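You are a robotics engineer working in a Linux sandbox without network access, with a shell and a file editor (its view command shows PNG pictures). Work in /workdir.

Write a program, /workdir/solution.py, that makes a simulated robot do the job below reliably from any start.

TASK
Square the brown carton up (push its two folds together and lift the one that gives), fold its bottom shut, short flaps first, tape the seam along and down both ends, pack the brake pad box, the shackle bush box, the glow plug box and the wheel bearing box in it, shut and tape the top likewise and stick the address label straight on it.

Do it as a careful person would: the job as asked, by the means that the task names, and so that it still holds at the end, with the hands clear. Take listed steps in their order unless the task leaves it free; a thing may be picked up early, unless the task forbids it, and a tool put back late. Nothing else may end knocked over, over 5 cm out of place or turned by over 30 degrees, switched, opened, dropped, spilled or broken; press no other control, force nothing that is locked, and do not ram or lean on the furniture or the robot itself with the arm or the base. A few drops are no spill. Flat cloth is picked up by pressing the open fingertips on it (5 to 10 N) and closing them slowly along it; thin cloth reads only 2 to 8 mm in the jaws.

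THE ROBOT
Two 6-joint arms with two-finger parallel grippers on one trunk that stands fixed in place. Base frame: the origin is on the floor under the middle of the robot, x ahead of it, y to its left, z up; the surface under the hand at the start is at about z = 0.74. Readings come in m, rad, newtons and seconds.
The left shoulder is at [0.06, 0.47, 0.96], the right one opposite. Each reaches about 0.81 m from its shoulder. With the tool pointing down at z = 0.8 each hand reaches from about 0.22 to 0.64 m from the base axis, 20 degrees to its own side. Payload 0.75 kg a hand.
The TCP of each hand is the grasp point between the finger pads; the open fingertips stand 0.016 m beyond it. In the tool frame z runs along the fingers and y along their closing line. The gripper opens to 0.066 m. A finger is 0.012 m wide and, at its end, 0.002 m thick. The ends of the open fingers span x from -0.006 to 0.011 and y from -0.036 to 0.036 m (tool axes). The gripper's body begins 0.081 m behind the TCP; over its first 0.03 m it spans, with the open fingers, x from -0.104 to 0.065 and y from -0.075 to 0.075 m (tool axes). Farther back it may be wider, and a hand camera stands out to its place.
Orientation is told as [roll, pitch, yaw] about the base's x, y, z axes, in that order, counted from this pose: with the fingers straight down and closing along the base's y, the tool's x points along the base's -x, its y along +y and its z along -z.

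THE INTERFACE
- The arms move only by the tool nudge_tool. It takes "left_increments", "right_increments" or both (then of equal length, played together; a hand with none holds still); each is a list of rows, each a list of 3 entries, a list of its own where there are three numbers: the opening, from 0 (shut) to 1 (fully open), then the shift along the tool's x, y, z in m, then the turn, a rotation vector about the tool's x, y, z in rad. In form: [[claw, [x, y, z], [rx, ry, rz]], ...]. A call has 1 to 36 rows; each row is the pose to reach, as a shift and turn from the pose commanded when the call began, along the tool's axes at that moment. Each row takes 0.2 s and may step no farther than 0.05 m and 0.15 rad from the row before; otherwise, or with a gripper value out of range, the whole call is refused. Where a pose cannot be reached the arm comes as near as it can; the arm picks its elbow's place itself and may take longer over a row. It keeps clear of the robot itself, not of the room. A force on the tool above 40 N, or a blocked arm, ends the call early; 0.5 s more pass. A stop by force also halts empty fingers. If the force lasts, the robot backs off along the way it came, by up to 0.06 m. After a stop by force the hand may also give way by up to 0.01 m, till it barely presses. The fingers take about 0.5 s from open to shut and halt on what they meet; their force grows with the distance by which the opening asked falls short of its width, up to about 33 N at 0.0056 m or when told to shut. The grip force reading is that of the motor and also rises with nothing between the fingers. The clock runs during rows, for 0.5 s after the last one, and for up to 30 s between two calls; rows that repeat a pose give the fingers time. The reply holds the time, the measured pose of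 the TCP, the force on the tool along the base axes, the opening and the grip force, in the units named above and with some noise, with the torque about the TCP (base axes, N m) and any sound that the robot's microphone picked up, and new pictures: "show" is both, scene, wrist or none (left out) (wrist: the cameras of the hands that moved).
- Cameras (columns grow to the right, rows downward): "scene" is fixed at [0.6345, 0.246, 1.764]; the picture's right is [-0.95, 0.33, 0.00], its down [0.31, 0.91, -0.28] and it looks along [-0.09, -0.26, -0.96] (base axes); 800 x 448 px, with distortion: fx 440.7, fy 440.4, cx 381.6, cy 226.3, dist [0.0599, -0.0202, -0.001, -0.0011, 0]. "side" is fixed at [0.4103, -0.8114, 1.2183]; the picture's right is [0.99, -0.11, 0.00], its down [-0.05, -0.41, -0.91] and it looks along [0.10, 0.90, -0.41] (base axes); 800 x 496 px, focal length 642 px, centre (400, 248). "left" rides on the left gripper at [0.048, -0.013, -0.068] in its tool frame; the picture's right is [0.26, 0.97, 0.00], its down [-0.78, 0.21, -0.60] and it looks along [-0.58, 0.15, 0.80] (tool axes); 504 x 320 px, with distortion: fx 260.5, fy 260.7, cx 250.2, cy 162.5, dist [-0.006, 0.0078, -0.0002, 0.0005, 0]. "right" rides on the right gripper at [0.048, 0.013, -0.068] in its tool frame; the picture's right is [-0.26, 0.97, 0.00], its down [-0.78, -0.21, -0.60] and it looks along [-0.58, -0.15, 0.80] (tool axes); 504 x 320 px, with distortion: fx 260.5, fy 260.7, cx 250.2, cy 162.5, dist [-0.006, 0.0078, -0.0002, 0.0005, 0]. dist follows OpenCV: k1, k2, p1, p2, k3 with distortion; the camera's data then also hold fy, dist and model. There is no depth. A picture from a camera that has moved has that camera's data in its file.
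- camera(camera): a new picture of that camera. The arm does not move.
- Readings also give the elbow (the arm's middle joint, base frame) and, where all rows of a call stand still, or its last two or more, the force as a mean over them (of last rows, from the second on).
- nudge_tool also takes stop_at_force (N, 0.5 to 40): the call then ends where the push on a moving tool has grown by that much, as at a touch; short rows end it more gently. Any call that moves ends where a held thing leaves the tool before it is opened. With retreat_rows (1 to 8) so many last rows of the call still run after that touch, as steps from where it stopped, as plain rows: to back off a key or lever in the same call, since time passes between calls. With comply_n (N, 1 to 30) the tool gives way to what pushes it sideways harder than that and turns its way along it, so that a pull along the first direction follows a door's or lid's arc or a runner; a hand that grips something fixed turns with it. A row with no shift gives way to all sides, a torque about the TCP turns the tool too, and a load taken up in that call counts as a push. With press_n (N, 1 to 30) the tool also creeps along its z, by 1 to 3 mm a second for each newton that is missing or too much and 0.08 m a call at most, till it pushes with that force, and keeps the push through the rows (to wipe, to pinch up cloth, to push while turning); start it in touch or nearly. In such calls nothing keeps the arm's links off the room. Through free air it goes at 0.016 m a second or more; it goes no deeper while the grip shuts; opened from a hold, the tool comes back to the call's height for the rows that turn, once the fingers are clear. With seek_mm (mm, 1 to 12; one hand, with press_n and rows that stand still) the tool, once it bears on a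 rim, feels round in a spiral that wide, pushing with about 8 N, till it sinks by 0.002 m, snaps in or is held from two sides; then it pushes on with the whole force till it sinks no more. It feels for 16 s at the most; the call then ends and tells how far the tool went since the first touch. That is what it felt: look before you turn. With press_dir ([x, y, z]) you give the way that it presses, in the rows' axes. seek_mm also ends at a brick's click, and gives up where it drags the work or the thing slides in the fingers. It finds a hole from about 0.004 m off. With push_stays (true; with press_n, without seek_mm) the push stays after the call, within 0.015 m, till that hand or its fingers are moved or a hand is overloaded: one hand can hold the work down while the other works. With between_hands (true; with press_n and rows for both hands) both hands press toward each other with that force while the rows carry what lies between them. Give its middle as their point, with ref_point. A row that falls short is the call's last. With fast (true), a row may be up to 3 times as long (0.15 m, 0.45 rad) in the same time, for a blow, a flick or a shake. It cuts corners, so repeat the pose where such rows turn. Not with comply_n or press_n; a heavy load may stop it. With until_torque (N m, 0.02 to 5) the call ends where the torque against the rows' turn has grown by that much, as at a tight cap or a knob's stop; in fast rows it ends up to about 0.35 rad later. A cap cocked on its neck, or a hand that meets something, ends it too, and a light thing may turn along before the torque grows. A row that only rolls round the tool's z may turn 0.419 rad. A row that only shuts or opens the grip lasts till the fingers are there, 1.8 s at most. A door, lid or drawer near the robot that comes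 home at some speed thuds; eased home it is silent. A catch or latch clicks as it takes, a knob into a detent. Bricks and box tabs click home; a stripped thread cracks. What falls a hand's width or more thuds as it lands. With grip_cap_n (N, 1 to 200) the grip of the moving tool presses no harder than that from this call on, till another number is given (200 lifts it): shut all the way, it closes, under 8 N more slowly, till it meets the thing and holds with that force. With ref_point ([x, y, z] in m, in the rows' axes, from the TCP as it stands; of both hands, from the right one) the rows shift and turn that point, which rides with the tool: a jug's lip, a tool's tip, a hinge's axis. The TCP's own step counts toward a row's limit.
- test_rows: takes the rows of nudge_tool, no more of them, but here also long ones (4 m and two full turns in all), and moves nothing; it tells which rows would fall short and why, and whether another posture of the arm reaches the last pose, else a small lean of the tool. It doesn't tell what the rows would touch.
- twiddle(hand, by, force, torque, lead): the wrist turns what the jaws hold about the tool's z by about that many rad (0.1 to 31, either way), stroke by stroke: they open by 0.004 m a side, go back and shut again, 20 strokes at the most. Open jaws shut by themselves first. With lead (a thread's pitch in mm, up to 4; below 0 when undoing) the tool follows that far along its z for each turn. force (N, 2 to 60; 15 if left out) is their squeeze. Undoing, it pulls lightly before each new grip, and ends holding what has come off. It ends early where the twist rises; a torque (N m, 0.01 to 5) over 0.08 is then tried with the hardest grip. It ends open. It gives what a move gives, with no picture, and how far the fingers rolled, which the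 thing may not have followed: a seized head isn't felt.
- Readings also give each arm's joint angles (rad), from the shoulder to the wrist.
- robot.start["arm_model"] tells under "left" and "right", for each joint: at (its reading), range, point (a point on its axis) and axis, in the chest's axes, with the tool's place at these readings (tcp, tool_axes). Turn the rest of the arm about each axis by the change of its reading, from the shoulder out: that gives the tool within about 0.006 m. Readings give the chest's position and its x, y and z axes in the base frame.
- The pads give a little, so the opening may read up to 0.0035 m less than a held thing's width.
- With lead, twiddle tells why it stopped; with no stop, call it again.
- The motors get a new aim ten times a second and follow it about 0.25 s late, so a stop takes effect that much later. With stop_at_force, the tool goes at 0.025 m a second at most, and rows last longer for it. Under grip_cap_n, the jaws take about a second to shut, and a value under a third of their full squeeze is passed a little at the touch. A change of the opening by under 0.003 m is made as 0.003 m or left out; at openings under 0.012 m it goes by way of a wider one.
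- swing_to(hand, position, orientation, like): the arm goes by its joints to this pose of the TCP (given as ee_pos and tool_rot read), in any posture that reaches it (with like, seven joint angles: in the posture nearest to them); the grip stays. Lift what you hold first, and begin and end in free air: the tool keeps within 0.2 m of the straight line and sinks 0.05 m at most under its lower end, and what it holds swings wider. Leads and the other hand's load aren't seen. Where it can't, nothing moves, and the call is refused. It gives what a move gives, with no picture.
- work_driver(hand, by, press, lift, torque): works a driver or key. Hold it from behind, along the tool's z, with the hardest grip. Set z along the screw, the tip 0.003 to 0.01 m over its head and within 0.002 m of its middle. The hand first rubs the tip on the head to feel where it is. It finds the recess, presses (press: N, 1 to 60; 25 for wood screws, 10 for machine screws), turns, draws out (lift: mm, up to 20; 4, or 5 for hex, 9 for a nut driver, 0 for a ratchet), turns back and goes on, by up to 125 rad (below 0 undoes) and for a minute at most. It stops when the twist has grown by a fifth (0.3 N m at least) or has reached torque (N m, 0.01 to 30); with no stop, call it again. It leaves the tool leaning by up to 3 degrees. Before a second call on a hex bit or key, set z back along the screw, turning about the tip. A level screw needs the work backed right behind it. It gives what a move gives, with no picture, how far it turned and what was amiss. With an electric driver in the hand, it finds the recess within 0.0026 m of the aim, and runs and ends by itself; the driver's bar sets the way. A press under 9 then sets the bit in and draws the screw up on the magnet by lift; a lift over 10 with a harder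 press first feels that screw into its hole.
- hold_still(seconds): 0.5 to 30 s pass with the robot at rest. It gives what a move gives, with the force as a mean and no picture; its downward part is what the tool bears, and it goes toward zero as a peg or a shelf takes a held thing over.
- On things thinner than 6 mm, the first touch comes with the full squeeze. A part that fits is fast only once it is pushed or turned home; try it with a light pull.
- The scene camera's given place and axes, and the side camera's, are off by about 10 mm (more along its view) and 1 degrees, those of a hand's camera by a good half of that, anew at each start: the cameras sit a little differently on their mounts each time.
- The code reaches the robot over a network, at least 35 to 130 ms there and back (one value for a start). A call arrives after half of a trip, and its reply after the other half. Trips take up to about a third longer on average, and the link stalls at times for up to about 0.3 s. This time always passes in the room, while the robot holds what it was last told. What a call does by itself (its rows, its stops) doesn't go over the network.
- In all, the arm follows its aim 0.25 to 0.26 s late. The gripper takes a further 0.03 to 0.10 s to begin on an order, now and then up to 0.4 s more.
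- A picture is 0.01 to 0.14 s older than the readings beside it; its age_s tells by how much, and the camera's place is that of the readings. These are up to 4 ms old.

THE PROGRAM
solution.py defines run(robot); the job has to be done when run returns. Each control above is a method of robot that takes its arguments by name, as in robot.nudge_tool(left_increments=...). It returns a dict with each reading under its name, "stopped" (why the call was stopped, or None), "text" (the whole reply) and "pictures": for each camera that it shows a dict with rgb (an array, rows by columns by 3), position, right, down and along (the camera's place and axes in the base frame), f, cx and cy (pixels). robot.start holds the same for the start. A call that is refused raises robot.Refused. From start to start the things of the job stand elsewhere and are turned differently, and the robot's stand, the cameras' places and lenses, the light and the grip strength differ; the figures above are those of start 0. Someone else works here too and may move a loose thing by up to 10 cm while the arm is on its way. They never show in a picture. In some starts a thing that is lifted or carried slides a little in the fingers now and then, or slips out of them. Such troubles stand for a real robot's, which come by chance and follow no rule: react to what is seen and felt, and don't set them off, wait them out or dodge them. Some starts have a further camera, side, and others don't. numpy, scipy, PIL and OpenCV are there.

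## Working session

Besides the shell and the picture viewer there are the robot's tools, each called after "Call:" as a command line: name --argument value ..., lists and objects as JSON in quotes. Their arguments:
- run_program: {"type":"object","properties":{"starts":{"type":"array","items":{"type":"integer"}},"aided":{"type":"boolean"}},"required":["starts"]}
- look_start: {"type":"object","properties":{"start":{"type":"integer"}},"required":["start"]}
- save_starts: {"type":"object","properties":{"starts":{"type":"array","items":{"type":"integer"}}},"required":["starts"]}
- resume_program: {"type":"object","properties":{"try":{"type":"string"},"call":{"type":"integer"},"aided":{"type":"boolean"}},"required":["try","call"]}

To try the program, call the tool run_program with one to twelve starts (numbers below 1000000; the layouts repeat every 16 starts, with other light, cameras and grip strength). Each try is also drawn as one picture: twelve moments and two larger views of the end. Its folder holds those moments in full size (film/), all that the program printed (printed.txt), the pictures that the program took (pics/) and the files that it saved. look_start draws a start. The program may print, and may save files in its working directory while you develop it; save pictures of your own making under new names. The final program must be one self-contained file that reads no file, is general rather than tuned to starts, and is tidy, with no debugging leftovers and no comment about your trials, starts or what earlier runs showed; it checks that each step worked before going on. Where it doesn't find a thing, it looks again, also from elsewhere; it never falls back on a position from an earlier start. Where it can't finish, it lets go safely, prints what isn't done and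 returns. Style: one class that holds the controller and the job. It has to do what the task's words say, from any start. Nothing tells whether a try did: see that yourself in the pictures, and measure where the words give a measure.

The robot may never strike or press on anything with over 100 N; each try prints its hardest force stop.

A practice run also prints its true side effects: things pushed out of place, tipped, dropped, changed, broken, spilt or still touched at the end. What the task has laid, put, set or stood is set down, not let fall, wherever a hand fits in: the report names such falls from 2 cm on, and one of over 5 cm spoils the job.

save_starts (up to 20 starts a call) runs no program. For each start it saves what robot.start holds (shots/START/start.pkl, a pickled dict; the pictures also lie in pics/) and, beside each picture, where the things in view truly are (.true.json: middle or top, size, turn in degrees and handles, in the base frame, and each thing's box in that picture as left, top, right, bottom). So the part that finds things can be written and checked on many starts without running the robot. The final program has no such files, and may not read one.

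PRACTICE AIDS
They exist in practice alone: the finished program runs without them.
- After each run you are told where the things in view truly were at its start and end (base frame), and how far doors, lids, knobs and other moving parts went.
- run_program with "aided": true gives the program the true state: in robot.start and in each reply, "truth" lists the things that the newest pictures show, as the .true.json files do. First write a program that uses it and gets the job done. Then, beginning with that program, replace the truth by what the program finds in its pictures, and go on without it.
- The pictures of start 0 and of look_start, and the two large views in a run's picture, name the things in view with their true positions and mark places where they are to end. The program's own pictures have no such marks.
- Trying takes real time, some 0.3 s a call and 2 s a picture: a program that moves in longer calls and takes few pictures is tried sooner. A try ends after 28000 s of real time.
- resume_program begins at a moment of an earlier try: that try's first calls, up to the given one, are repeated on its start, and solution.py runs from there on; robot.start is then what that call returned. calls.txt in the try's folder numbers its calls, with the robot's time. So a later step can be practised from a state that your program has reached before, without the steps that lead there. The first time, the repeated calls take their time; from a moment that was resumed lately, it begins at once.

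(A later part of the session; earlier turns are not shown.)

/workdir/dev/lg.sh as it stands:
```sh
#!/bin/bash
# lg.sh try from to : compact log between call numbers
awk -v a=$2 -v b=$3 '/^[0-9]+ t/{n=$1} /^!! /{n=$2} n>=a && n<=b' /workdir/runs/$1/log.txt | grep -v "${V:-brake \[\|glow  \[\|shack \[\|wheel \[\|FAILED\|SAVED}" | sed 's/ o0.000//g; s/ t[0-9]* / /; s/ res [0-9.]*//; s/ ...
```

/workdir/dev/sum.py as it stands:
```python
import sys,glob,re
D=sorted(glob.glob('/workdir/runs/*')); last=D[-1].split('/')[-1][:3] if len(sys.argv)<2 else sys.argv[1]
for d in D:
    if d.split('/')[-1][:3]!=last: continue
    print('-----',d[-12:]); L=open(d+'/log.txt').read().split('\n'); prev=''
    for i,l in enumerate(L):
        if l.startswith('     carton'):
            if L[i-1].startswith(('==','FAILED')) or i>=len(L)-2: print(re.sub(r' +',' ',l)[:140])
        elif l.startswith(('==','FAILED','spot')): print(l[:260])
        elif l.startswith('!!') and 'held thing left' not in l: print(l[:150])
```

Call:
run_program --starts '[11,9]' --aided true

```text
start 11: the program ran to its end; ended at 107 s after 63 calls; force stops 0; side effects: carton left is still touched; picture: runs/118_start11/film.png
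truly, at the start (base frame, m): brown carton middle [0.42, -0.2, 0.742], turned -121.0 degrees; brake pad box middle [0.254, 0.094, 0.759], turned 94.0 degrees; brown carton inside top [0.382, -0.177, 0.818], turned -121.0 degrees; shackle bush box middle [0.588, 0.168, 0.76], turned 123.0 degrees; glow plug box middle [0.345, 0.042, 0.752], turned 115.0 degrees; wheel bearing box middle [0.454, -0.004, 0.751], turned -84.0 degrees; address label middle [0.34, 0.179, 0.815], turned -85.0 degrees; label feeder middle [0.366, 0.182, 0.777], turned -85.0 degrees; brown carton back bottom flap middle [0.268, -0.284, 0.751], turned to 0.0 degrees (shut 90.0, open 0.0); brown carton back wall middle [0.344, -0.329, 0.751], turned to 178.0 degrees (shut 90.0, open 0.0); brown carton front bottom flap middle [0.344, -0.155, 0.742], turned to 0.0 degrees (shut 90.0, open 0.0); brown carton left bottom flap middle [0.365, -0.126, 0.748], turned to 0.0 degrees (shut 90.0, open 0.0); brown carton left wall middle [0.438, -0.169, 0.748], turned to 2.0 degrees (shut 90.0, open 0.0); brown carton right bottom flap middle [0.253, -0.316, 0.744], turned to -0.0 degrees (shut 90.0, open 0.0); brown carton right wall middle [0.326, -0.359, 0.744], turned to 2.0 degrees (shut 90.0, open 0.0); brown carton back top flap middle [0.421, -0.374, 0.751], turned to 0.0 degrees (shut 90.0, open 0.0)
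truly, at the end (base frame, m): brown carton middle [0.366, -0.183, 0.742], turned -92.0 degrees; brake pad box middle [0.254, 0.094, 0.759], turned 94.0 degrees; brown carton inside top [0.321, -0.182, 0.818], turned -92.0 degrees; shackle bush box middle [0.588, 0.168, 0.76], turned 123.0 degrees; glow plug box middle [0.345, 0.042, 0.752], turned 115.0 degrees; wheel bearing box middle [0.454, -0.004, 0.751], turned -84.0 degrees; address label middle [0.34, 0.179, 0.815], turned -85.0 degrees; brown carton left wall middle [0.367, -0.148, 0.748], turned to 2.0 degrees (shut 90.0, open 0.0); brown carton right wall middle [0.36, -0.368, 0.744], turned to 2.0 degrees (shut 90.0, open 0.0); brown carton left bottom flap middle [0.282, -0.145, 0.748], turned to 0.0 degrees (shut 90.0, open 0.0); red tape gun middle [0.416, -0.533, 0.769], turned -2.0 degrees; brown carton right bottom flap middle [0.275, -0.365, 0.744], turned to -0.0 degrees (shut 90.0, open 0.0); brown carton right top flap middle [0.445, -0.371, 0.744], turned to -0.0 degrees (shut 90.0, open 0.0); brown carton back wall middle [0.361, -0.333, 0.751], turned to 178.0 degrees (shut 90.0, open 0.0); brown carton front bottom flap middle [0.277, -0.18, 0.742], turned to 0.0 degrees (shut 90.0, open 0.0); brown carton left top flap middle [0.452, -0.151, 0.748], turned to 0.0 degrees (shut 90.0, open 0.0)
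truly, parts that move: brown carton back bottom flap turns from 90 (shut) to 0 (open) degrees: 0 at the start, 0 to 0 on the way, 0 at the end; brown carton back wall turns from 90 (shut) to 0 (open) degrees: 178 at the start, 177.9 to 178 on the way, 178 at the end; brown carton front bottom flap turns from 90 (shut) to 0 (open) degrees: 0 at the start, 0 to 0 on the way, 0 at the end; brown carton left bottom flap turns from 90 (shut) to 0 (open) degrees: 0 at the start, 0 to 0 on the way, 0 at the end; brown carton left wall turns from 90 (shut) to 0 (open) degrees: 2 at the start, 2 to 2.1 on the way, 2 at the end; brown carton right bottom flap turns from 90 (shut) to 0 (open) degrees: -0 at the start, -0 to -0 on the way, -0 at the end; brown carton right wall turns from 90 (shut) to 0 (open) degrees: 2 at the start, 2 to 2.1 on the way, 2 at the end; brown carton back top flap turns from 90 (shut) to 0 (open) degrees: 0 at the start, 0 to 0 on the way, 0 at the end

start 9: the program ran to its end; ended at 660 s after 366 calls; force stops 0; side effects: bearing box is still touched; picture: runs/118_start9/film.png
truly, at the start (base frame, m): brown carton middle [0.392, -0.118, 0.742], turned -92.0 degrees; brake pad box middle [0.341, 0.061, 0.759], turned 0.0 degrees; brown carton inside top [0.348, -0.117, 0.818], turned -92.0 degrees; shackle bush box middle [0.467, 0.051, 0.76], turned 166.0 degrees; glow plug box middle [0.479, 0.233, 0.752], turned 91.0 degrees; wheel bearing box middle [0.565, 0.058, 0.751], turned -85.0 degrees; address label middle [0.334, 0.188, 0.815], turned -89.0 degrees; label feeder middle [0.36, 0.188, 0.777], turned -89.0 degrees; brown carton left bottom flap middle [0.308, -0.081, 0.748], turned to 0.0 degrees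 (shut 90.0, open 0.0); brown carton front bottom flap middle [0.304, -0.116, 0.742], turned to 0.0 degrees (shut 90.0, open 0.0); brown carton left wall middle [0.393, -0.083, 0.748], turned to 2.0 degrees (shut 90.0, open 0.0); brown carton back bottom flap middle [0.299, -0.266, 0.751], turned to 0.0 degrees (shut 90.0, open 0.0); brown carton back wall middle [0.388, -0.268, 0.751], turned to 178.0 degrees (shut 90.0, open 0.0); brown carton left top flap middle [0.478, -0.086, 0.748], turned to 0.0 degrees (shut 90.0, open 0.0); brown carton front top flap middle [0.481, -0.121, 0.742], turned to 0.0 degrees (shut 90.0, open 0.0); brown carton back top flap middle [0.477, -0.271, 0.751], turned to 0.0 degrees (shut 90.0, open 0.0)
truly, at the end (base frame, m): brown carton middle [0.382, -0.32, 0.792], turned -180.0 degrees; brake pad box middle [0.348, -0.247, 0.766], turned 90.0 degrees; shackle bush box middle [0.403, -0.244, 0.766], turned 90.0 degrees; glow plug box middle [0.379, -0.244, 0.796], turned 90.0 degrees; wheel bearing box middle [0.347, 0.005, 0.751], turned -90.0 degrees; address label middle [0.334, 0.188, 0.815], turned -89.0 degrees; brown carton back top flap middle [0.375, -0.135, 0.865], turned to -54.8 degrees (shut 90.0, open 0.0); brown carton back wall middle [0.375, -0.166, 0.792], turned to 92.6 degrees (shut 90.0, open 0.0); label feeder middle [0.36, 0.188, 0.777], turned -89.0 degrees; brown carton back bottom flap middle [0.376, -0.204, 0.742], turned to 90.0 degrees (shut 90.0, open 0.0); brown carton front top flap middle [0.382, -0.35, 0.865], turned to -54.0 degrees (shut 90.0, open 0.0); brown carton right bottom flap middle [0.305, -0.241, 0.745], turned to 89.7 degrees (shut 90.0, open 0.0); brown carton right wall middle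 [0.267, -0.243, 0.792], turned to 87.4 degrees (shut 90.0, open 0.0); brown carton left bottom flap middle [0.453, -0.244, 0.745], turned to 89.8 degrees (shut 90.0, open 0.0); brown carton right top flap middle [0.267, -0.243, 0.877], turned to -0.0 degrees (shut 90.0, open 0.0); brown carton left wall middle [0.491, -0.242, 0.792], turned to 87.4 degrees (shut 90.0, open 0.0)
truly, parts that move: brown carton left bottom flap turns from 90 (shut) to 0 (open) degrees: 0 at the start, 0 to 154.5 on the way, 89.8 at the end; brown carton front bottom flap turns from 90 (shut) to 0 (open) degrees: 0 at the start, 0 to 90.4 on the way, 90.1 at the end; brown carton left wall turns from 90 (shut) to 0 (open) degrees: 2 at the start, 2 to 135 on the way, 87.4 at the end; brown carton back bottom flap turns from 90 (shut) to 0 (open) degrees: 0 at the start, -2.9 to 90.4 on the way, 90 at the end; brown carton back wall turns from 90 (shut) to 0 (open) degrees: 178 at the start, 45 to 178 on the way, 92.6 at the end; brown carton left top flap turns from 90 (shut) to 0 (open) degrees: 0 at the start, 0 to 0 on the way, -0 at the end; brown carton front top flap turns from 90 (shut) to 0 (open) degrees: 0 at the start, -105 to 2 on the way, -54 at the end; brown carton back top flap turns from 90 (shut) to 0 (open) degrees: 0 at the start, -105.9 to 2.9 on the way, -54.8 at the end
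```

```bash
cd /workdir; python3 dev/sum.py
```

```text
----- /118_start11
spot [ 0.385 -0.155  0.74 ]
== 0 square the carton up
 carton [ 0.383 -0.263 0.746] long [-0.51 -0.86 0. ] up [ 0.86 -0.51 -0. ] shear 2.0 bb=0 rb=-0 bt=0 rt=-0 res 0.003
FAILED RuntimeError('the fold did not give') ['square_up', 'open_flat']
 carton [ 0.363 -0.258 0.746] long [-0.03 -1. -0.01] up [ 1. -0.03 0. ] shear 2.0 fb=0 lb=0 rb=-0 lt=0 rt=-0 res 0.003
----- s/118_start9
spot [ 0.385 -0.135  0.74 ]
== 0 square the carton up
 carton [ 0.39 -0.193 0.746] long [-0.03 -1. -0.01] up [ 1. -0.03 -0. ] shear 2.0 bb=0 rb=-0 bt=0 rt=-0 res 0.002
== 1 fold the bottom's short flaps
 carton [ 0.38 -0.137 0.866] long [-0. -1. -0.] up [-0. 0. -1.] shear 89.7 bb=-1 fb=0 lb=-0 rb=-0 res 0.001
== 2 shut and tape the bottom
 carton [ 0.379 -0.137 0.866] long [ 0.96 -0.26 0. ] up [ 0. -0. -1.] shear 87.4 bb=-1 fb=0 lb=89 rb=91 res 0.001
== 3 turn the carton over
 carton [ 0.378 -0.137 0.866] long [ 0.96 -0.28 0. ] up [ 0. -0. -1.] shear 87.5 bb=90 fb=90 lb=90 rb=91 res 0.001
== 4 pack the boxes
FAILED RuntimeError('a move ended early: stopped in row 6 (left hand): the held thing left the tool; the commanded pose is now the measured one') ['pack', '<genexpr>', 'move_box', 'set_down', 'go', 'move', 'play', 'play']
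 carton [ 0.379 -0.243 0.792] long [-1. -0. -0.] up [-0. -0. 1.] shear 87.4 bb=90 lb=90 rb=90 bt=-55 ft=-54 rt=-0 res 0.001
```

```bash
cd /workdir; bash dev/lg.sh 118_start11 46 58; echo; bash dev/lg.sh 118_start9 50 57;  V=XXX bash dev/lg.sh 118_start9 352 366
```

```text
46 seat l:[.457,-.066,.756] e[0,-1,5] F[2,0,10] r:[.275,-.442,.757] e[-3,0,0] F[-1,0,17]
47 seat l:[.453,-.068,.758] e[-3,-2,2] F[3,7,0] r:[.285,-.425,.758] e[-1,-3,0] F[-6,-9,1]
48 open_flat l:[.451,-.074,.756] e[0,1,-3] F[-1,13,2] r:[.283,-.431,.764] e[-1,1,-1] F[1,-4,-5]
49 open_flat l:[.343,-.065,.758] e[-5,-1,-3] F[5,-2,-5] r:[.351,-.456,.764] e[1,2,0] F[-4,-6,1]
50 open_flat l:[.342,-.066,.758] e[-6,-2,0] F[-1,5,4] r:[.352,-.457,.761] e[1,1,0] F[-3,0,2]
51 open_flat l:[.344,-.061,.757] e[-4,-3,-1] F[4,-10,-3] r:[.352,-.464,.761] e[2,0,-1] F[2,0,1]
52 seat l:[.346,-.06,.757] e[-3,-3,4] F[-4,6,12] r:[.352,-.464,.757] e[2,0,1] F[-1,1,14]
53 seat l:[.342,-.061,.757] e[-3,-1,1] F[-1,10,3] r:[.353,-.453,.758] e[0,-1,0] F[-4,-10,2]
 carton [ .365 -.258 .746] long [-.04 -1. -.01] up [ 1. -.04 .01] shear 2.0 fb=0 lb=0 rb=-0 lt=0 rt=-0
55 open_flat l:[.342,-.061,.757] e[0,0,0] F[6,0,1] r:[.354,-.45,.789] e[1,-2,0] F[0,-12,-3]
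 carton [ .366 -.257 .762] long [-.04 -1. .07] up [ 1. -.03 .01] shear 2.0 fb=0 lb=0 rb=-0 lt=0 rt=-0
57 open_flat l:[.342,-.061,.757] e[0,1,0] F[6,2,1] r:[.356,-.45,.79] e[3,-1,1] F[3,-13,-2]
 carton [ .366 -.256 .762] long [-.03 -1. .08] up [ 1. -.03 .01] shear 2.0 fb=0 lb=0 rb=-0 lt=0 rt=-0

50 open_flat l:[.382,-.024,.758] e[-2,0,0] F[-3,7,4] r:[.383,-.417,.76] e[-1,0,-2] F[1,-2,2]
51 open_flat l:[.383,-.018,.758] e[-1,0,0] F[5,-8,-4] r:[.382,-.423,.759] e[-2,1,-3] F[2,0,-1]
52 seat l:[.383,-.017,.757] e[-1,0,4] F[-7,11,16] r:[.382,-.424,.758] e[-2,0,2] F[-2,1,13]
53 seat l:[.381,-.016,.757] e[-2,1,0] F[5,-4,1] r:[.377,-.41,.758] e[-5,1,-1] F[-2,-5,-2]
 carton [ .386 -.217 .747] long [-.02 -1. -.01] up [ 1. -.02 -.01] shear 2.0 bb=0 lb=0 rb=-0 lt=0 rt=-0
55 open_flat l:[.38,-.016,.758] e[-1,1,0] F[4,5,0] r:[.376,-.407,.79] e[0,-1,0] F[-1,-12,-3]
 carton [ .386 -.215 .763] long [-.02 -1. .08] up [ 1. -.02 -. ] shear 2.0 bb=0 lb=0 rb=-0 lt=0 rt=-0
57 open_flat l:[.378,-.016,.758] e[-2,1,0] F[4,9,0] r:[.379,-.404,.792] e[2,2,2] F[3,-13,-1]
 carton [ .386 -.213 .763] long [-.01 -1. -.01] up [ 1. -.01 -.01] shear 15.0 bb=-0 lb=-0 rb=-0 lt=-0 rt=-0
352 set_down r:[.384,-.239,.809] e[1,-1,-2] F[0,-1,2] o.044
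353 set_down r:[.384,-.239,.96] e[0,-1,0] F[0,0,-4] o.044
354 park r:[.365,-.444,1.079] e[0,1,-1] F[4,2,1] o.066
 brake [.348, -.247, .766] 90 shack [.403, -.244, .766] 90 t7 glow [.379, -.244, .796] 90 t4 wheel [.565, .058, .751] -85 t0
359 move_box l:[.546,.056,.899] e[-1,0,-1] F[-8,10,-1] o.066
360 pick l:[.563,.057,.762] e[0,0,1] F[-10,10,5] o.066
361 pick l:[.565,.058,.762] e[1,1,1] F[-9,8,4] o.055
 carton [ .379 -.243 .792] long [-1. -. -.] up [-. -. 1.] shear 87.4 bb=90 lb=90 bt=-55 ft=-54 lt=-0 rt=-0
 brake [.348, -.247, .766] 90 shack [.403, -.244, .766] 90 t7 glow [.379, -.244, .796] 90 t4 wheel [.566, .054, .751] -85 t0
363 pick l:[.544,.056,.894] e[-3,0,-6] F[0,-1,-6] o.055
364 set_down l:[.345,.008,.896] e[-1,-2,-4] F[3,-10,-4] o.055
!! 365 stopped in row 6 (left hand): the held thing left the tool
FAILED RuntimeError('a move ended early: stopped in row 6 (left hand): the held thing left the tool
 carton [ .379 -.243 .792] long [-1. -. -.] up [-. -. 1.] shear 87.4 bb=90 lb=90 rb=90 bt=-55 ft=-54 rt=-0
```

```bash
cd /workdir; ls; ls src dev; wc -l src/*.py dev/devjob.py; ls runs | tail -20
```

```text
dev
pics
runs
shots
solution.py
src
start0
v
dev:
__pycache__
base0.py
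build.sh
cal.py
core.py
crop.py
design.py
devjob.py
dry.py
dry2.py
fitarm.py
fric.py
job.py
lay.py
lg.sh
mont.py
ortho.py
plot.py
rect.py
sfm.py
show.sh
sol_all.py
steps.py
sub.py
sum.py
t.py
top.py

src:
00_head.py
10_math.py
15_shapes.py
20_calib.py
40_control.py
60_square.py
62_flaps.py
64_tape.py
66_flip.py
70_pack.py
80_label.py
90_job.py
   63 src/00_head.py
  150 src/10_math.py
   57 src/15_shapes.py
   96 src/20_calib.py
  207 src/40_control.py
  127 src/60_square.py
   75 src/62_flaps.py
   96 src/64_tape.py
   77 src/66_flip.py
   96 src/70_pack.py
   57 src/80_label.py
   98 src/90_job.py
  124 dev/devjob.py
 1323 total
106_start12
107_start12
108_start12
109_start12
110_start12
111_start12
112_start0
112_start1
112_start11
112_start4
113_start1
114_start1
115_start0
115_start11
115_start4
116_start11
116_start9
117_start11
118_start11
118_start9
```

```bash
cd /workdir; cat src/00_head.py src/10_math.py src/15_shapes.py src/20_calib.py
```

```text
"""Squares a flat carton up, tapes its bottom, packs four boxes in it, tapes its top and labels it."""
from contextlib import suppress
from itertools import islice, product
from types import SimpleNamespace

import cv2
import numpy as np
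from scipy.sparse import coo_matrix
from scipy.sparse.csgraph import connected_components
from scipy.spatial.transform import Rotation

X, Y, Z = np.eye(3)
ZERO = np.zeros(3)
rad = np.radians

# ---- The robot
HANDS = ("left", "right")
CAMERAS = ("left", "right", "scene", "side")
SIDE = {"left": 1, "right": -1}
DOWN = np.diag([-1.0, 1.0, -1.0])
LINK_TO_TOOL = np.array([[0.0, 0, 1], [0, 1, 0], [-1, 0, 0]])
SHOULDER = {h: np.array([0.06, 0.47 * SIDE[h], 0.96]) for h in HANDS}
JOINT_SIGN = {"left": np.array([-1.0, 1, 1, -1, 1, -1]), "right": np.ones(6)}
JOINT_LOW = np.array([-3.054, -1.815, 0.035, -3.054, -1.833, -3.054])
JOINT_HIGH = np.array([3.054, 1.222, 3.107, 3.054, 2.199, 3.054])
UPPER_ARM, FOREARM, HAND_LENGTH = np.array([0.06, 0, 0.3]), 0.3, 0.1997
OPENING = 0.066
TIP = np.array([0.00475, 0, 0.016])  # middle of the fingers' ends, tool axes
NAIL = np.array([0.0095, 0, 0.016])  # their edge on the camera's side
# How the soft joints yield: to the links' weight, to their own friction, and to a load.
LINK_WEIGHT = 9.81 * np.array([0.9, 0.6, 0.9])
SAG = np.array([0, 2.1, 2.3, 15, 8, 0]) * 1e-3
FRICTION = np.array([4.3, 2.5, 9.0, 4, 3.3, 7]) * 1e-3
LOAD_FRICTION = np.array([0, 1.2, 0.1, 0, 0, 0]) * 1e-3
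STIFFNESS = np.array([75.0, 250, 220, 50, 110, 15])
SHOULDER_TORQUE = 9.0  # about the upright axis; with more the arm counts as blocked
# Joint poses that show the table from many sides while they exercise every joint.
SURVEY = {
    "left": [[0.3, 0.6, 1.0, 0.4, 1.9, -1.9], [-0.1, -0.2, 1.7, 0.5, 1.1, -1.9], [0.4, 0.4, 1.2, 0.0, 1.6, -0.8],
             [1.0, 0.0, 2.0, -0.6, 0.8, -0.8], [1.4, -0.4, 2.1, -0.7, 1.5, -0.7], [-0.6, -0.3, 2.3, 0.8, 1.8, 0.5],
             [0.4, 0.2, 1.9, 1.1, 1.0, 0.4], [0.7, 0.4, 0.9, 0.0, 1.5, 1.0], [0.5, 0.5, 1.2, 0.3, 1.7, 1.2],
             [0.4, 0.0, 1.7, 0.9, 0.9, 1.4]],
    "right": [[0.8, -0.1, 2.0, 0.9, 0.5, 1.9], [0.5, 0.4, 1.3, 0.6, 0.9, 1.9], [1.0, -0.1, 1.8, 0.0, 1.2, 1.0],
              [1.3, -0.2, 1.9, -0.4, 1.1, 1.0], [0.9, 0.5, 1.2, -0.8, 1.3, 0.7], [0.5, 0.7, 0.7, 0.6, 1.9, -0.2],
              [-0.4, -0.4, 2.3, 1.0, 1.5, 0.4], [0.6, 0.4, 1.1, -0.2, 1.5, -1.6], [0.4, -0.7, 2.3, 0.0, 0.5, -1.1],
              [0.2, -0.1, 1.7, 0.0, 1.6, 0.2]],
}
# Expected errors of a camera: six joint offsets, the shift and the turn of its mount.
WRIST_PRIOR = [0.02, 0.01, 0.01, 0.04, 0.04, 0.04] + [0.006] * 6
FIXED_PRIOR = [1.0] * 6 + [0.012] * 3 + [0.02] * 3

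# ---- The things
TABLE = 0.74
LONG, SHORT, HEIGHT, FLAP = 0.223, 0.153, 0.101, 0.075  # the carton, between the middles of its walls
FLOOR, RIM = 0.748, 0.845  # of the upright carton
BOXES = {"brake pad box": (0.1, 0.052, 0.038), "shackle bush box": (0.08, 0.044, 0.04),
         "glow plug box": (0.1, 0.036, 0.024), "wheel bearing box": (0.056, 0.056, 0.022)}
LABEL, FEEDER = (0.114, 0.076), (0.118, 0.12, 0.075)
# The boxes go in a heap in the middle, clear of the short flaps' swing: how far along, and how high over the floor.
SLOTS = {"brake pad box": (-0.027, 0), "shackle bush box": (0.031, 0),
         "glow plug box": (0.002, 0.04), "wheel bearing box": (0.002, 0.064)}
SPOT, SKEW = np.array([0.385, -0.135, TABLE]), rad(-15)  # where and how turned both hands reach all of the carton


# ---- Geometry

def unit(v):
    return np.asarray(v, float) / np.linalg.norm(v)


def spin(vector):
    return Rotation.from_rotvec(vector).as_matrix()


def rotvec(R):
    return Rotation.from_matrix(R).as_rotvec()


def rot_x(a):
    return np.array([[1, 0, 0], [0, np.cos(a), -np.sin(a)], [0, np.sin(a), np.cos(a)]])


def rot_y(a):
    return np.array([[np.cos(a), 0, np.sin(a)], [0, 1, 0], [-np.sin(a), 0, np.cos(a)]])


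def rot_z(a):
    return np.array([[np.cos(a), -np.sin(a), 0], [np.sin(a), np.cos(a), 0], [0, 0, 1]])


def wrap(angle, period=np.pi):
    return (angle + period / 2) % period - period / 2


def at_height(point, z):
    return np.array([point[0], point[1], z])


def slant(direction, degrees):
    """The upright tipped toward a level direction."""
    return Z * np.cos(rad(degrees)) + np.asarray(direction) * np.sin(rad(degrees))


def tool(back, camera):
    """Tool axes from the way back along the fingers and the side that the hand's camera is on."""
    z = -unit(back)
    x = unit(camera - z * (camera @ z))
    return np.column_stack([x, np.cross(z, x), z])


def goal(point, R, grip=None, force=ZERO, by=ZERO):
    """A waypoint that brings the tool's point `by` to `point`, pushing with `force`."""
    return SimpleNamespace(p=np.asarray(point, float) - R @ by, R=R, grip=grip, force=np.asarray(force, float))


def shifted(w, shift, grip=None, force=ZERO):
    return goal(w.p + shift, w.R, w.grip if grip is None else grip, force)


def blend(a, b, t):
    return goal(a.p + (b.p - a.p) * t, spin(rotvec(b.R @ a.R.T) * t) @ a.R, b.grip, a.force + (b.force - a.force) * t)


def steps(a, b, step, turn):
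    """How many rows it takes from waypoint a to waypoint b."""
    spans = (np.linalg.norm(b.p - a.p) / step, np.linalg.norm(rotvec(b.R @ a.R.T)) / turn,
             np.linalg.norm(b.force - a.force) / 4)
    return max(1, int(np.ceil(max(spans) - 1e-6)))


# ---- The arms' kinematics

def chain(hand, q):
    """Elbow, wrist, TCP and tool axes at these joint angles."""
    a = q * JOINT_SIGN[hand]
    R = rot_z(a[0]) @ rot_y(a[1])
    elbow = SHOULDER[hand] + R @ UPPER_ARM
    R = R @ rot_y(a[2] - np.pi / 2)
    wrist = elbow + FOREARM * R[:, 0]
    R = R @ rot_x(a[3]) @ rot_y(a[4]) @ rot_x(a[5]) @ LINK_TO_TOOL
    return elbow, wrist, wrist + HAND_LENGTH * R[:, 2], R


def forward(hand, q):
    return chain(hand, q)[2:]


def postures(hand, p, R):
    """The joint angles that give this pose, for both bends of the wrist; none if it is too far."""
    w = p - HAND_LENGTH * R[:, 2] - SHOULDER[hand]
    reach, upper, crank = np.linalg.norm(w), np.linalg.norm(UPPER_ARM), np.arctan2(UPPER_ARM[0], UPPER_ARM[2])
    if not 0.05 < reach < upper + FOREARM - 1e-4:
        return []
    a0 = np.arctan2(w[1], w[0])
    a1 = np.arccos(w[2] / reach) - np.arccos((upper ** 2 + reach ** 2 - FOREARM ** 2) / (2 * upper * reach)) - crank
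    a2 = np.pi - np.arccos((upper ** 2 + FOREARM ** 2 - reach ** 2) / (2 * upper * FOREARM)) + crank
    M = (rot_z(a0) @ rot_y(a1 + a2 - np.pi / 2)).T @ R @ LINK_TO_TOOL.T
    return [JOINT_SIGN[hand] * [a0, a1, a2, np.arctan2(s * M[1, 0], -s * M[2, 0]),
                                s * np.arccos(np.clip(M[0, 0], -1, 1)), np.arctan2(s * M[0, 1], s * M[0, 2])]
            for s in (1, -1)]


def nearest_posture(hand, p, R, near):
    return min(postures(hand, p, R), key=lambda q: np.abs(q - near).sum(), default=None)


def ease(q):
    """How far a posture is from the joints' limits and from a stretched elbow (rad)."""
    return min((q - JOINT_LOW).min(), (JOINT_HIGH - q).min(), q[2] - 0.4)


def best_posture(hand, way, offsets):
    """The posture to begin a way in, and the least ease that it leaves along the way."""
    dense = [blend(a, b, t) for a, b in zip(way, way[1:]) for t in np.linspace(0, 1, steps(a, b, 0.03, 0.12) + 1)[1:]]
    best = None, -9
    for first in postures(hand, way[0].p, way[0].R):
        q, least = first, min(ease(first - offsets), 0.3 + 0.01 * np.sign(first[4]))
        for w in dense:
            last, q = q, nearest_posture(hand, w.p, w.R, q)
            if q is None:
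                return None, -9
            least = min(least, ease(q - offsets), 0.9 - np.abs(q - last).max())
        if least > best[1]:
            best = first, least
    return best


def within_reach(hand, w, by=TIP, margin=0.1):
    """The waypoint, leaning about the tool's point `by` toward the shoulder as far as the reach demands."""
    point = w.p + w.R @ by
    axis = unit(np.cross(-w.R[:, 2], SHOULDER[hand] - point))
    for angle in rad(np.arange(0, 46, 2)):
        leaning = goal(point, spin(angle * axis) @ w.R, w.grip, w.force, by)
        if max(map(ease, postures(hand, leaning.p, leaning.R)), default=0) > margin:
            return leaning
    return w


def yielding(hand, q, direction, force, moment):
    """How far the command has to lead the joints for them to stand at q, having come from `direction`."""
    def state(angles):
        elbow, wrist, p, R = chain(hand, angles)
        return LINK_WEIGHT @ [elbow[2], wrist[2], wrist[2] + 0.07 * R[2, 2]], p, R

    energy, p, R = state(q)
    weight, load = np.zeros(6), np.zeros(6)
    for j in range(6):
        e, pj, Rj = state(q + 1e-5 * np.eye(6)[j])
        D = Rj @ R.T
        weight[j] = (e - energy) / 1e-5
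        load[j] = (force @ (pj - p) + moment @ [D[2, 1], D[0, 2], D[1, 0]]) / 1e-5
    return SAG * weight + direction * (FRICTION + LOAD_FRICTION * np.abs(weight)) + load / STIFFNESS


# ---- Shapes

def block(centre, axes, size):
    return SimpleNamespace(centre=np.asarray(centre, float), axes=axes, size=np.asarray(size, float))


def grid(*spans):
    """Points that fill a box, each span given as (from, to, count)."""
    return np.stack(np.meshgrid(*[np.linspace(*span) for span in spans]), -1).reshape(-1, 3)


def hand_points(width):
    """Points on the fingers and the body of a hand whose jaws stand `width` apart, in tool axes."""
    fingers = [[x, side * y, TIP[2] - depth]
               for side in (1, -1) for depth in (0, 0.007, 0.014, 0.022, 0.03, 0.04, 0.05, 0.065, 0.08)
               for x in (-0.4 * depth, 0, NAIL[0] + 0.12 * depth) for y in (width / 2, width / 2 + 0.002 + 0.42 * depth)]
    return np.vstack([fingers, grid((-0.027, 0.027, 3), (-0.078, 0.078, 9), (-0.102, -0.078, 2)),
                      grid((0.04, 0.066, 2), (-0.022, 0.022, 3), (-0.095, -0.068, 2)),
                      grid((-0.122, -0.04, 5), (-0.022, 0.022, 3), (-0.14, -0.088, 4)),
                      grid((-0.035, 0.035, 3), (-0.035, 0.035, 3), (-0.23, -0.12, 7))])


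def clearance(points, blocks):
    """The least distance of points from blocks; below zero where they are inside."""
    least = 1.0
    for b in blocks:
        out = np.abs((points - b.centre) @ b.axes) - b.size / 2
        least = min(least, (np.linalg.norm(np.maximum(out, 0), axis=1) + np.minimum(out.max(1), 0)).min())
    return least


def hand_clearance(way, blocks):
    """How far a hand keeps from blocks along a way, with the openings that the way gives."""
    poses = [blend(a, b, t) for a, b in zip(way, way[1:]) for t in np.linspace(0, 1, steps(a, b, 0.02, 0.2) + 1)]
    return clearance(np.vstack([w.p + hand_points(OPENING * w.grip) @ w.R.T for w in poses]), blocks)


def footprint(centre, yaw, length, width):
    """Points low over the table that fill an oblong."""
    points = grid((-length / 2, length / 2, 15), (-width / 2, width / 2, 15), (0.01, 0.01, 1))
    return at_height(centre, TABLE) + points @ rot_z(yaw).T


def gun_blocks(gun):
    axes, foot = rot_z(gun.yaw), at_height(gun.centre, TABLE)
    return [block(foot + axes @ middle, axes @ rot_z(rad(turn)), size) for middle, turn, size in (
        ([0.004, 0, 0], 0, [0.128, 0.024, 0.09]), ([0.16, -0.025, 0], 0, [0.18, 0.045, 0.12]),
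        *[([0.126, 0.026, 0], turn, [0.106, 0.044, 0.12]) for turn in (0, 45, 90, 135)])]


def open_carton_blocks(carton):
    """The room that the upright carton takes with its long flaps spread."""
    axes = rot_z(carton.yaw)
    flaps = [block(at_height(carton.centre, RIM) + side * SHORT / 2 * axes[:, 1] + FLAP / 2 * slant(side * axes[:, 1], 60),
                   axes @ rot_x(-side * rad(60)), [LONG, 0.02, FLAP]) for side in (1, -1)]
    return flaps + [block(at_height(carton.centre, TABLE + 0.09), axes, [LONG + 0.006, SHORT + 0.006, 0.18])]

# ---- Calibration from pictures

def camera_pose(view, errors):
    """Where a camera truly was, given the errors of its arm's joints and of its mount."""
    if view.name not in HANDS:
        return view.position + errors[6:9], spin(errors[9:]) @ view.axes
    p, R = forward(view.name, view.joints + errors[:6])
    return p + R @ (view.mount[0] + errors[6:9]), R @ spin(errors[9:]) @ view.mount[1]


def rays(points, axes):
    d = np.c_[points, np.ones(len(points))] @ np.swapaxes(axes, -1, -2)
    return d / np.linalg.norm(d, axis=1, keepdims=True)


def features(view, mask):
    grey = cv2.createCLAHE(2, (4, 4)).apply(cv2.cvtColor(view.rgb, cv2.COLOR_RGB2GRAY))
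    keys, words = cv2.SIFT_create(1500, 4, 0.02, enable_precise_upscale=True).detectAndCompute(grey, mask)
    if len(keys) < 2:
        return np.zeros((2, 2)), np.zeros((2, 128), np.float32)
    points = cv2.undistortPoints(np.array([k.pt for k in keys])[:, None], view.K, view.dist)[:, 0]
    return points, np.sqrt(words / np.maximum(words.sum(1, keepdims=True), 1))


def match(one, other, seen, known):
    """Index pairs of the features that two views share."""
    likeness = seen[1] @ known[1].T
    a, b = np.arange(len(likeness)), likeness.argmax(1)
    best, good = likeness[a, b], likeness.argmax(0)[b] == a
    likeness[a, b] = 0
    good &= 1 - best < 0.64 * (1 - likeness.max(1))
    skew = np.cross(rays(seen[0], one.axes), rays(known[0][b], other.axes)) @ unit(one.position - other.position)
    pairs = np.c_[a, b][good & (np.abs(skew) < 0.2)]
    if len(pairs) >= 12:
        _, kept = cv2.findEssentialMat(seen[0][pairs[:, 0]], known[0][pairs[:, 1]], np.eye(3), cv2.RANSAC, 0.999, 0.005)
        if kept is not None and kept.sum() >= 12:
            return pairs[kept[:, 0] > 0]
    return pairs[:0]


def tracks(views, masks):
    """Sightings (view, landmark, image point) of the landmarks that three or more views share."""
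    found = [features(v, masks.get(v.name)) for v in views]
    first = np.cumsum([0] + [len(f[0]) for f in found])
    links = np.vstack([match(views[i], views[j], found[i], found[j]) + first[[i, j]]
                       for i in range(len(views)) for j in range(i)])
    graph = coo_matrix((np.ones(len(links)), links.T), shape=(first[-1], first[-1]))
    mark = connected_components(graph, directed=False)[1]
    view = np.repeat(np.arange(len(views)), np.diff(first))
    count = np.bincount(mark)
    keep = ((count >= 3) & (count == np.bincount(np.unique(np.c_[mark, view], axis=0)[:, 0])))[mark]
    return view[keep], np.unique(mark[keep], return_inverse=True)[1], np.vstack([f[0] for f in found])[keep]


def adjust(views, view, mark, seen):
    """Bundle adjustment: the errors of every camera, and what is left of each sighting's miss (px)."""
    def per_mark(values):
        total = np.zeros((mark.max() + 1,) + values.shape[1:])
        np.add.at(total, mark, values)
        return total

    slots = [CAMERAS.index(v.name) for v in views]
    prior = np.array(2 * WRIST_PRIOR + 2 * FIXED_PRIOR) ** -2
    focal = np.array([v.K[0, 0] for v in views])[view]
    errors = np.zeros((4, 12))
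    ray = np.vstack([rays(seen[view == i], v.axes) for i, v in enumerate(views)])
    across = np.eye(3) - ray[:, :, None] * ray[:, None]
    origin = np.array([v.position for v in views])[view, :, None]
    marks = np.linalg.solve(per_mark(across) + 1e-6 * np.eye(3), per_mark(across @ origin))[..., 0]
    for slack in np.repeat([30, 15, 8, 4, 2, 1, 1, 1], 3):
        P, R = map(np.array, zip(*[camera_pose(v, errors[k]) for v, k in zip(views, slots)]))
        effect = np.zeros((len(views), 6, 48))
        for i, (v, k) in enumerate(zip(views, slots)):
            for j in range(12):
                p, axes = camera_pose(v, errors[k] + 1e-5 * np.eye(12)[j])
                effect[i, :, 12 * k + j] = np.r_[p - P[i], rotvec(axes @ R[i].T)] / 1e-5
        offset = marks[mark] - P[view]
        local = np.einsum("nji,nj->ni", R[view], offset)
        depth = np.maximum(local[:, 2:], 0.05)
        miss = (local[:, :2] / depth - seen) * focal[:, None]
        size = np.linalg.norm(miss, axis=1)
        weight = 2 * (local[:, 2] > 0.05) / np.hypot(1, size / slack)
        slope = np.concatenate([np.tile(np.eye(2), (len(view), 1, 1)), -(local[:, :2] / depth)[..., None]], 2)
        by_mark = slope @ R[view].transpose(0, 2, 1) * (weight * focal / depth[:, 0])[:, None, None]
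        by_error = np.concatenate([-by_mark, np.cross(by_mark, offset[:, None])], 2) @ effect[view]
        miss, back = (miss * weight[:, None])[..., None], by_mark.transpose(0, 2, 1)
        inverse = np.linalg.inv(per_mark(back @ by_mark) + 100 * np.eye(3))
        mixed, pull = per_mark(back @ by_error), per_mark(back @ miss)
        J, W = by_error.reshape(-1, 48), mixed.reshape(-1, 48)
        change = np.linalg.solve(J.T @ J + np.diag(prior) - W.T @ (inverse @ mixed).reshape(-1, 48),
                                 W.T @ (inverse @ pull).ravel() - J.T @ miss.ravel() - prior * errors.ravel())
        errors += change.reshape(4, 12)
        marks -= (inverse @ (pull + (mixed @ change)[..., None]))[..., 0]
    return dict(zip(CAMERAS, errors)), size
```

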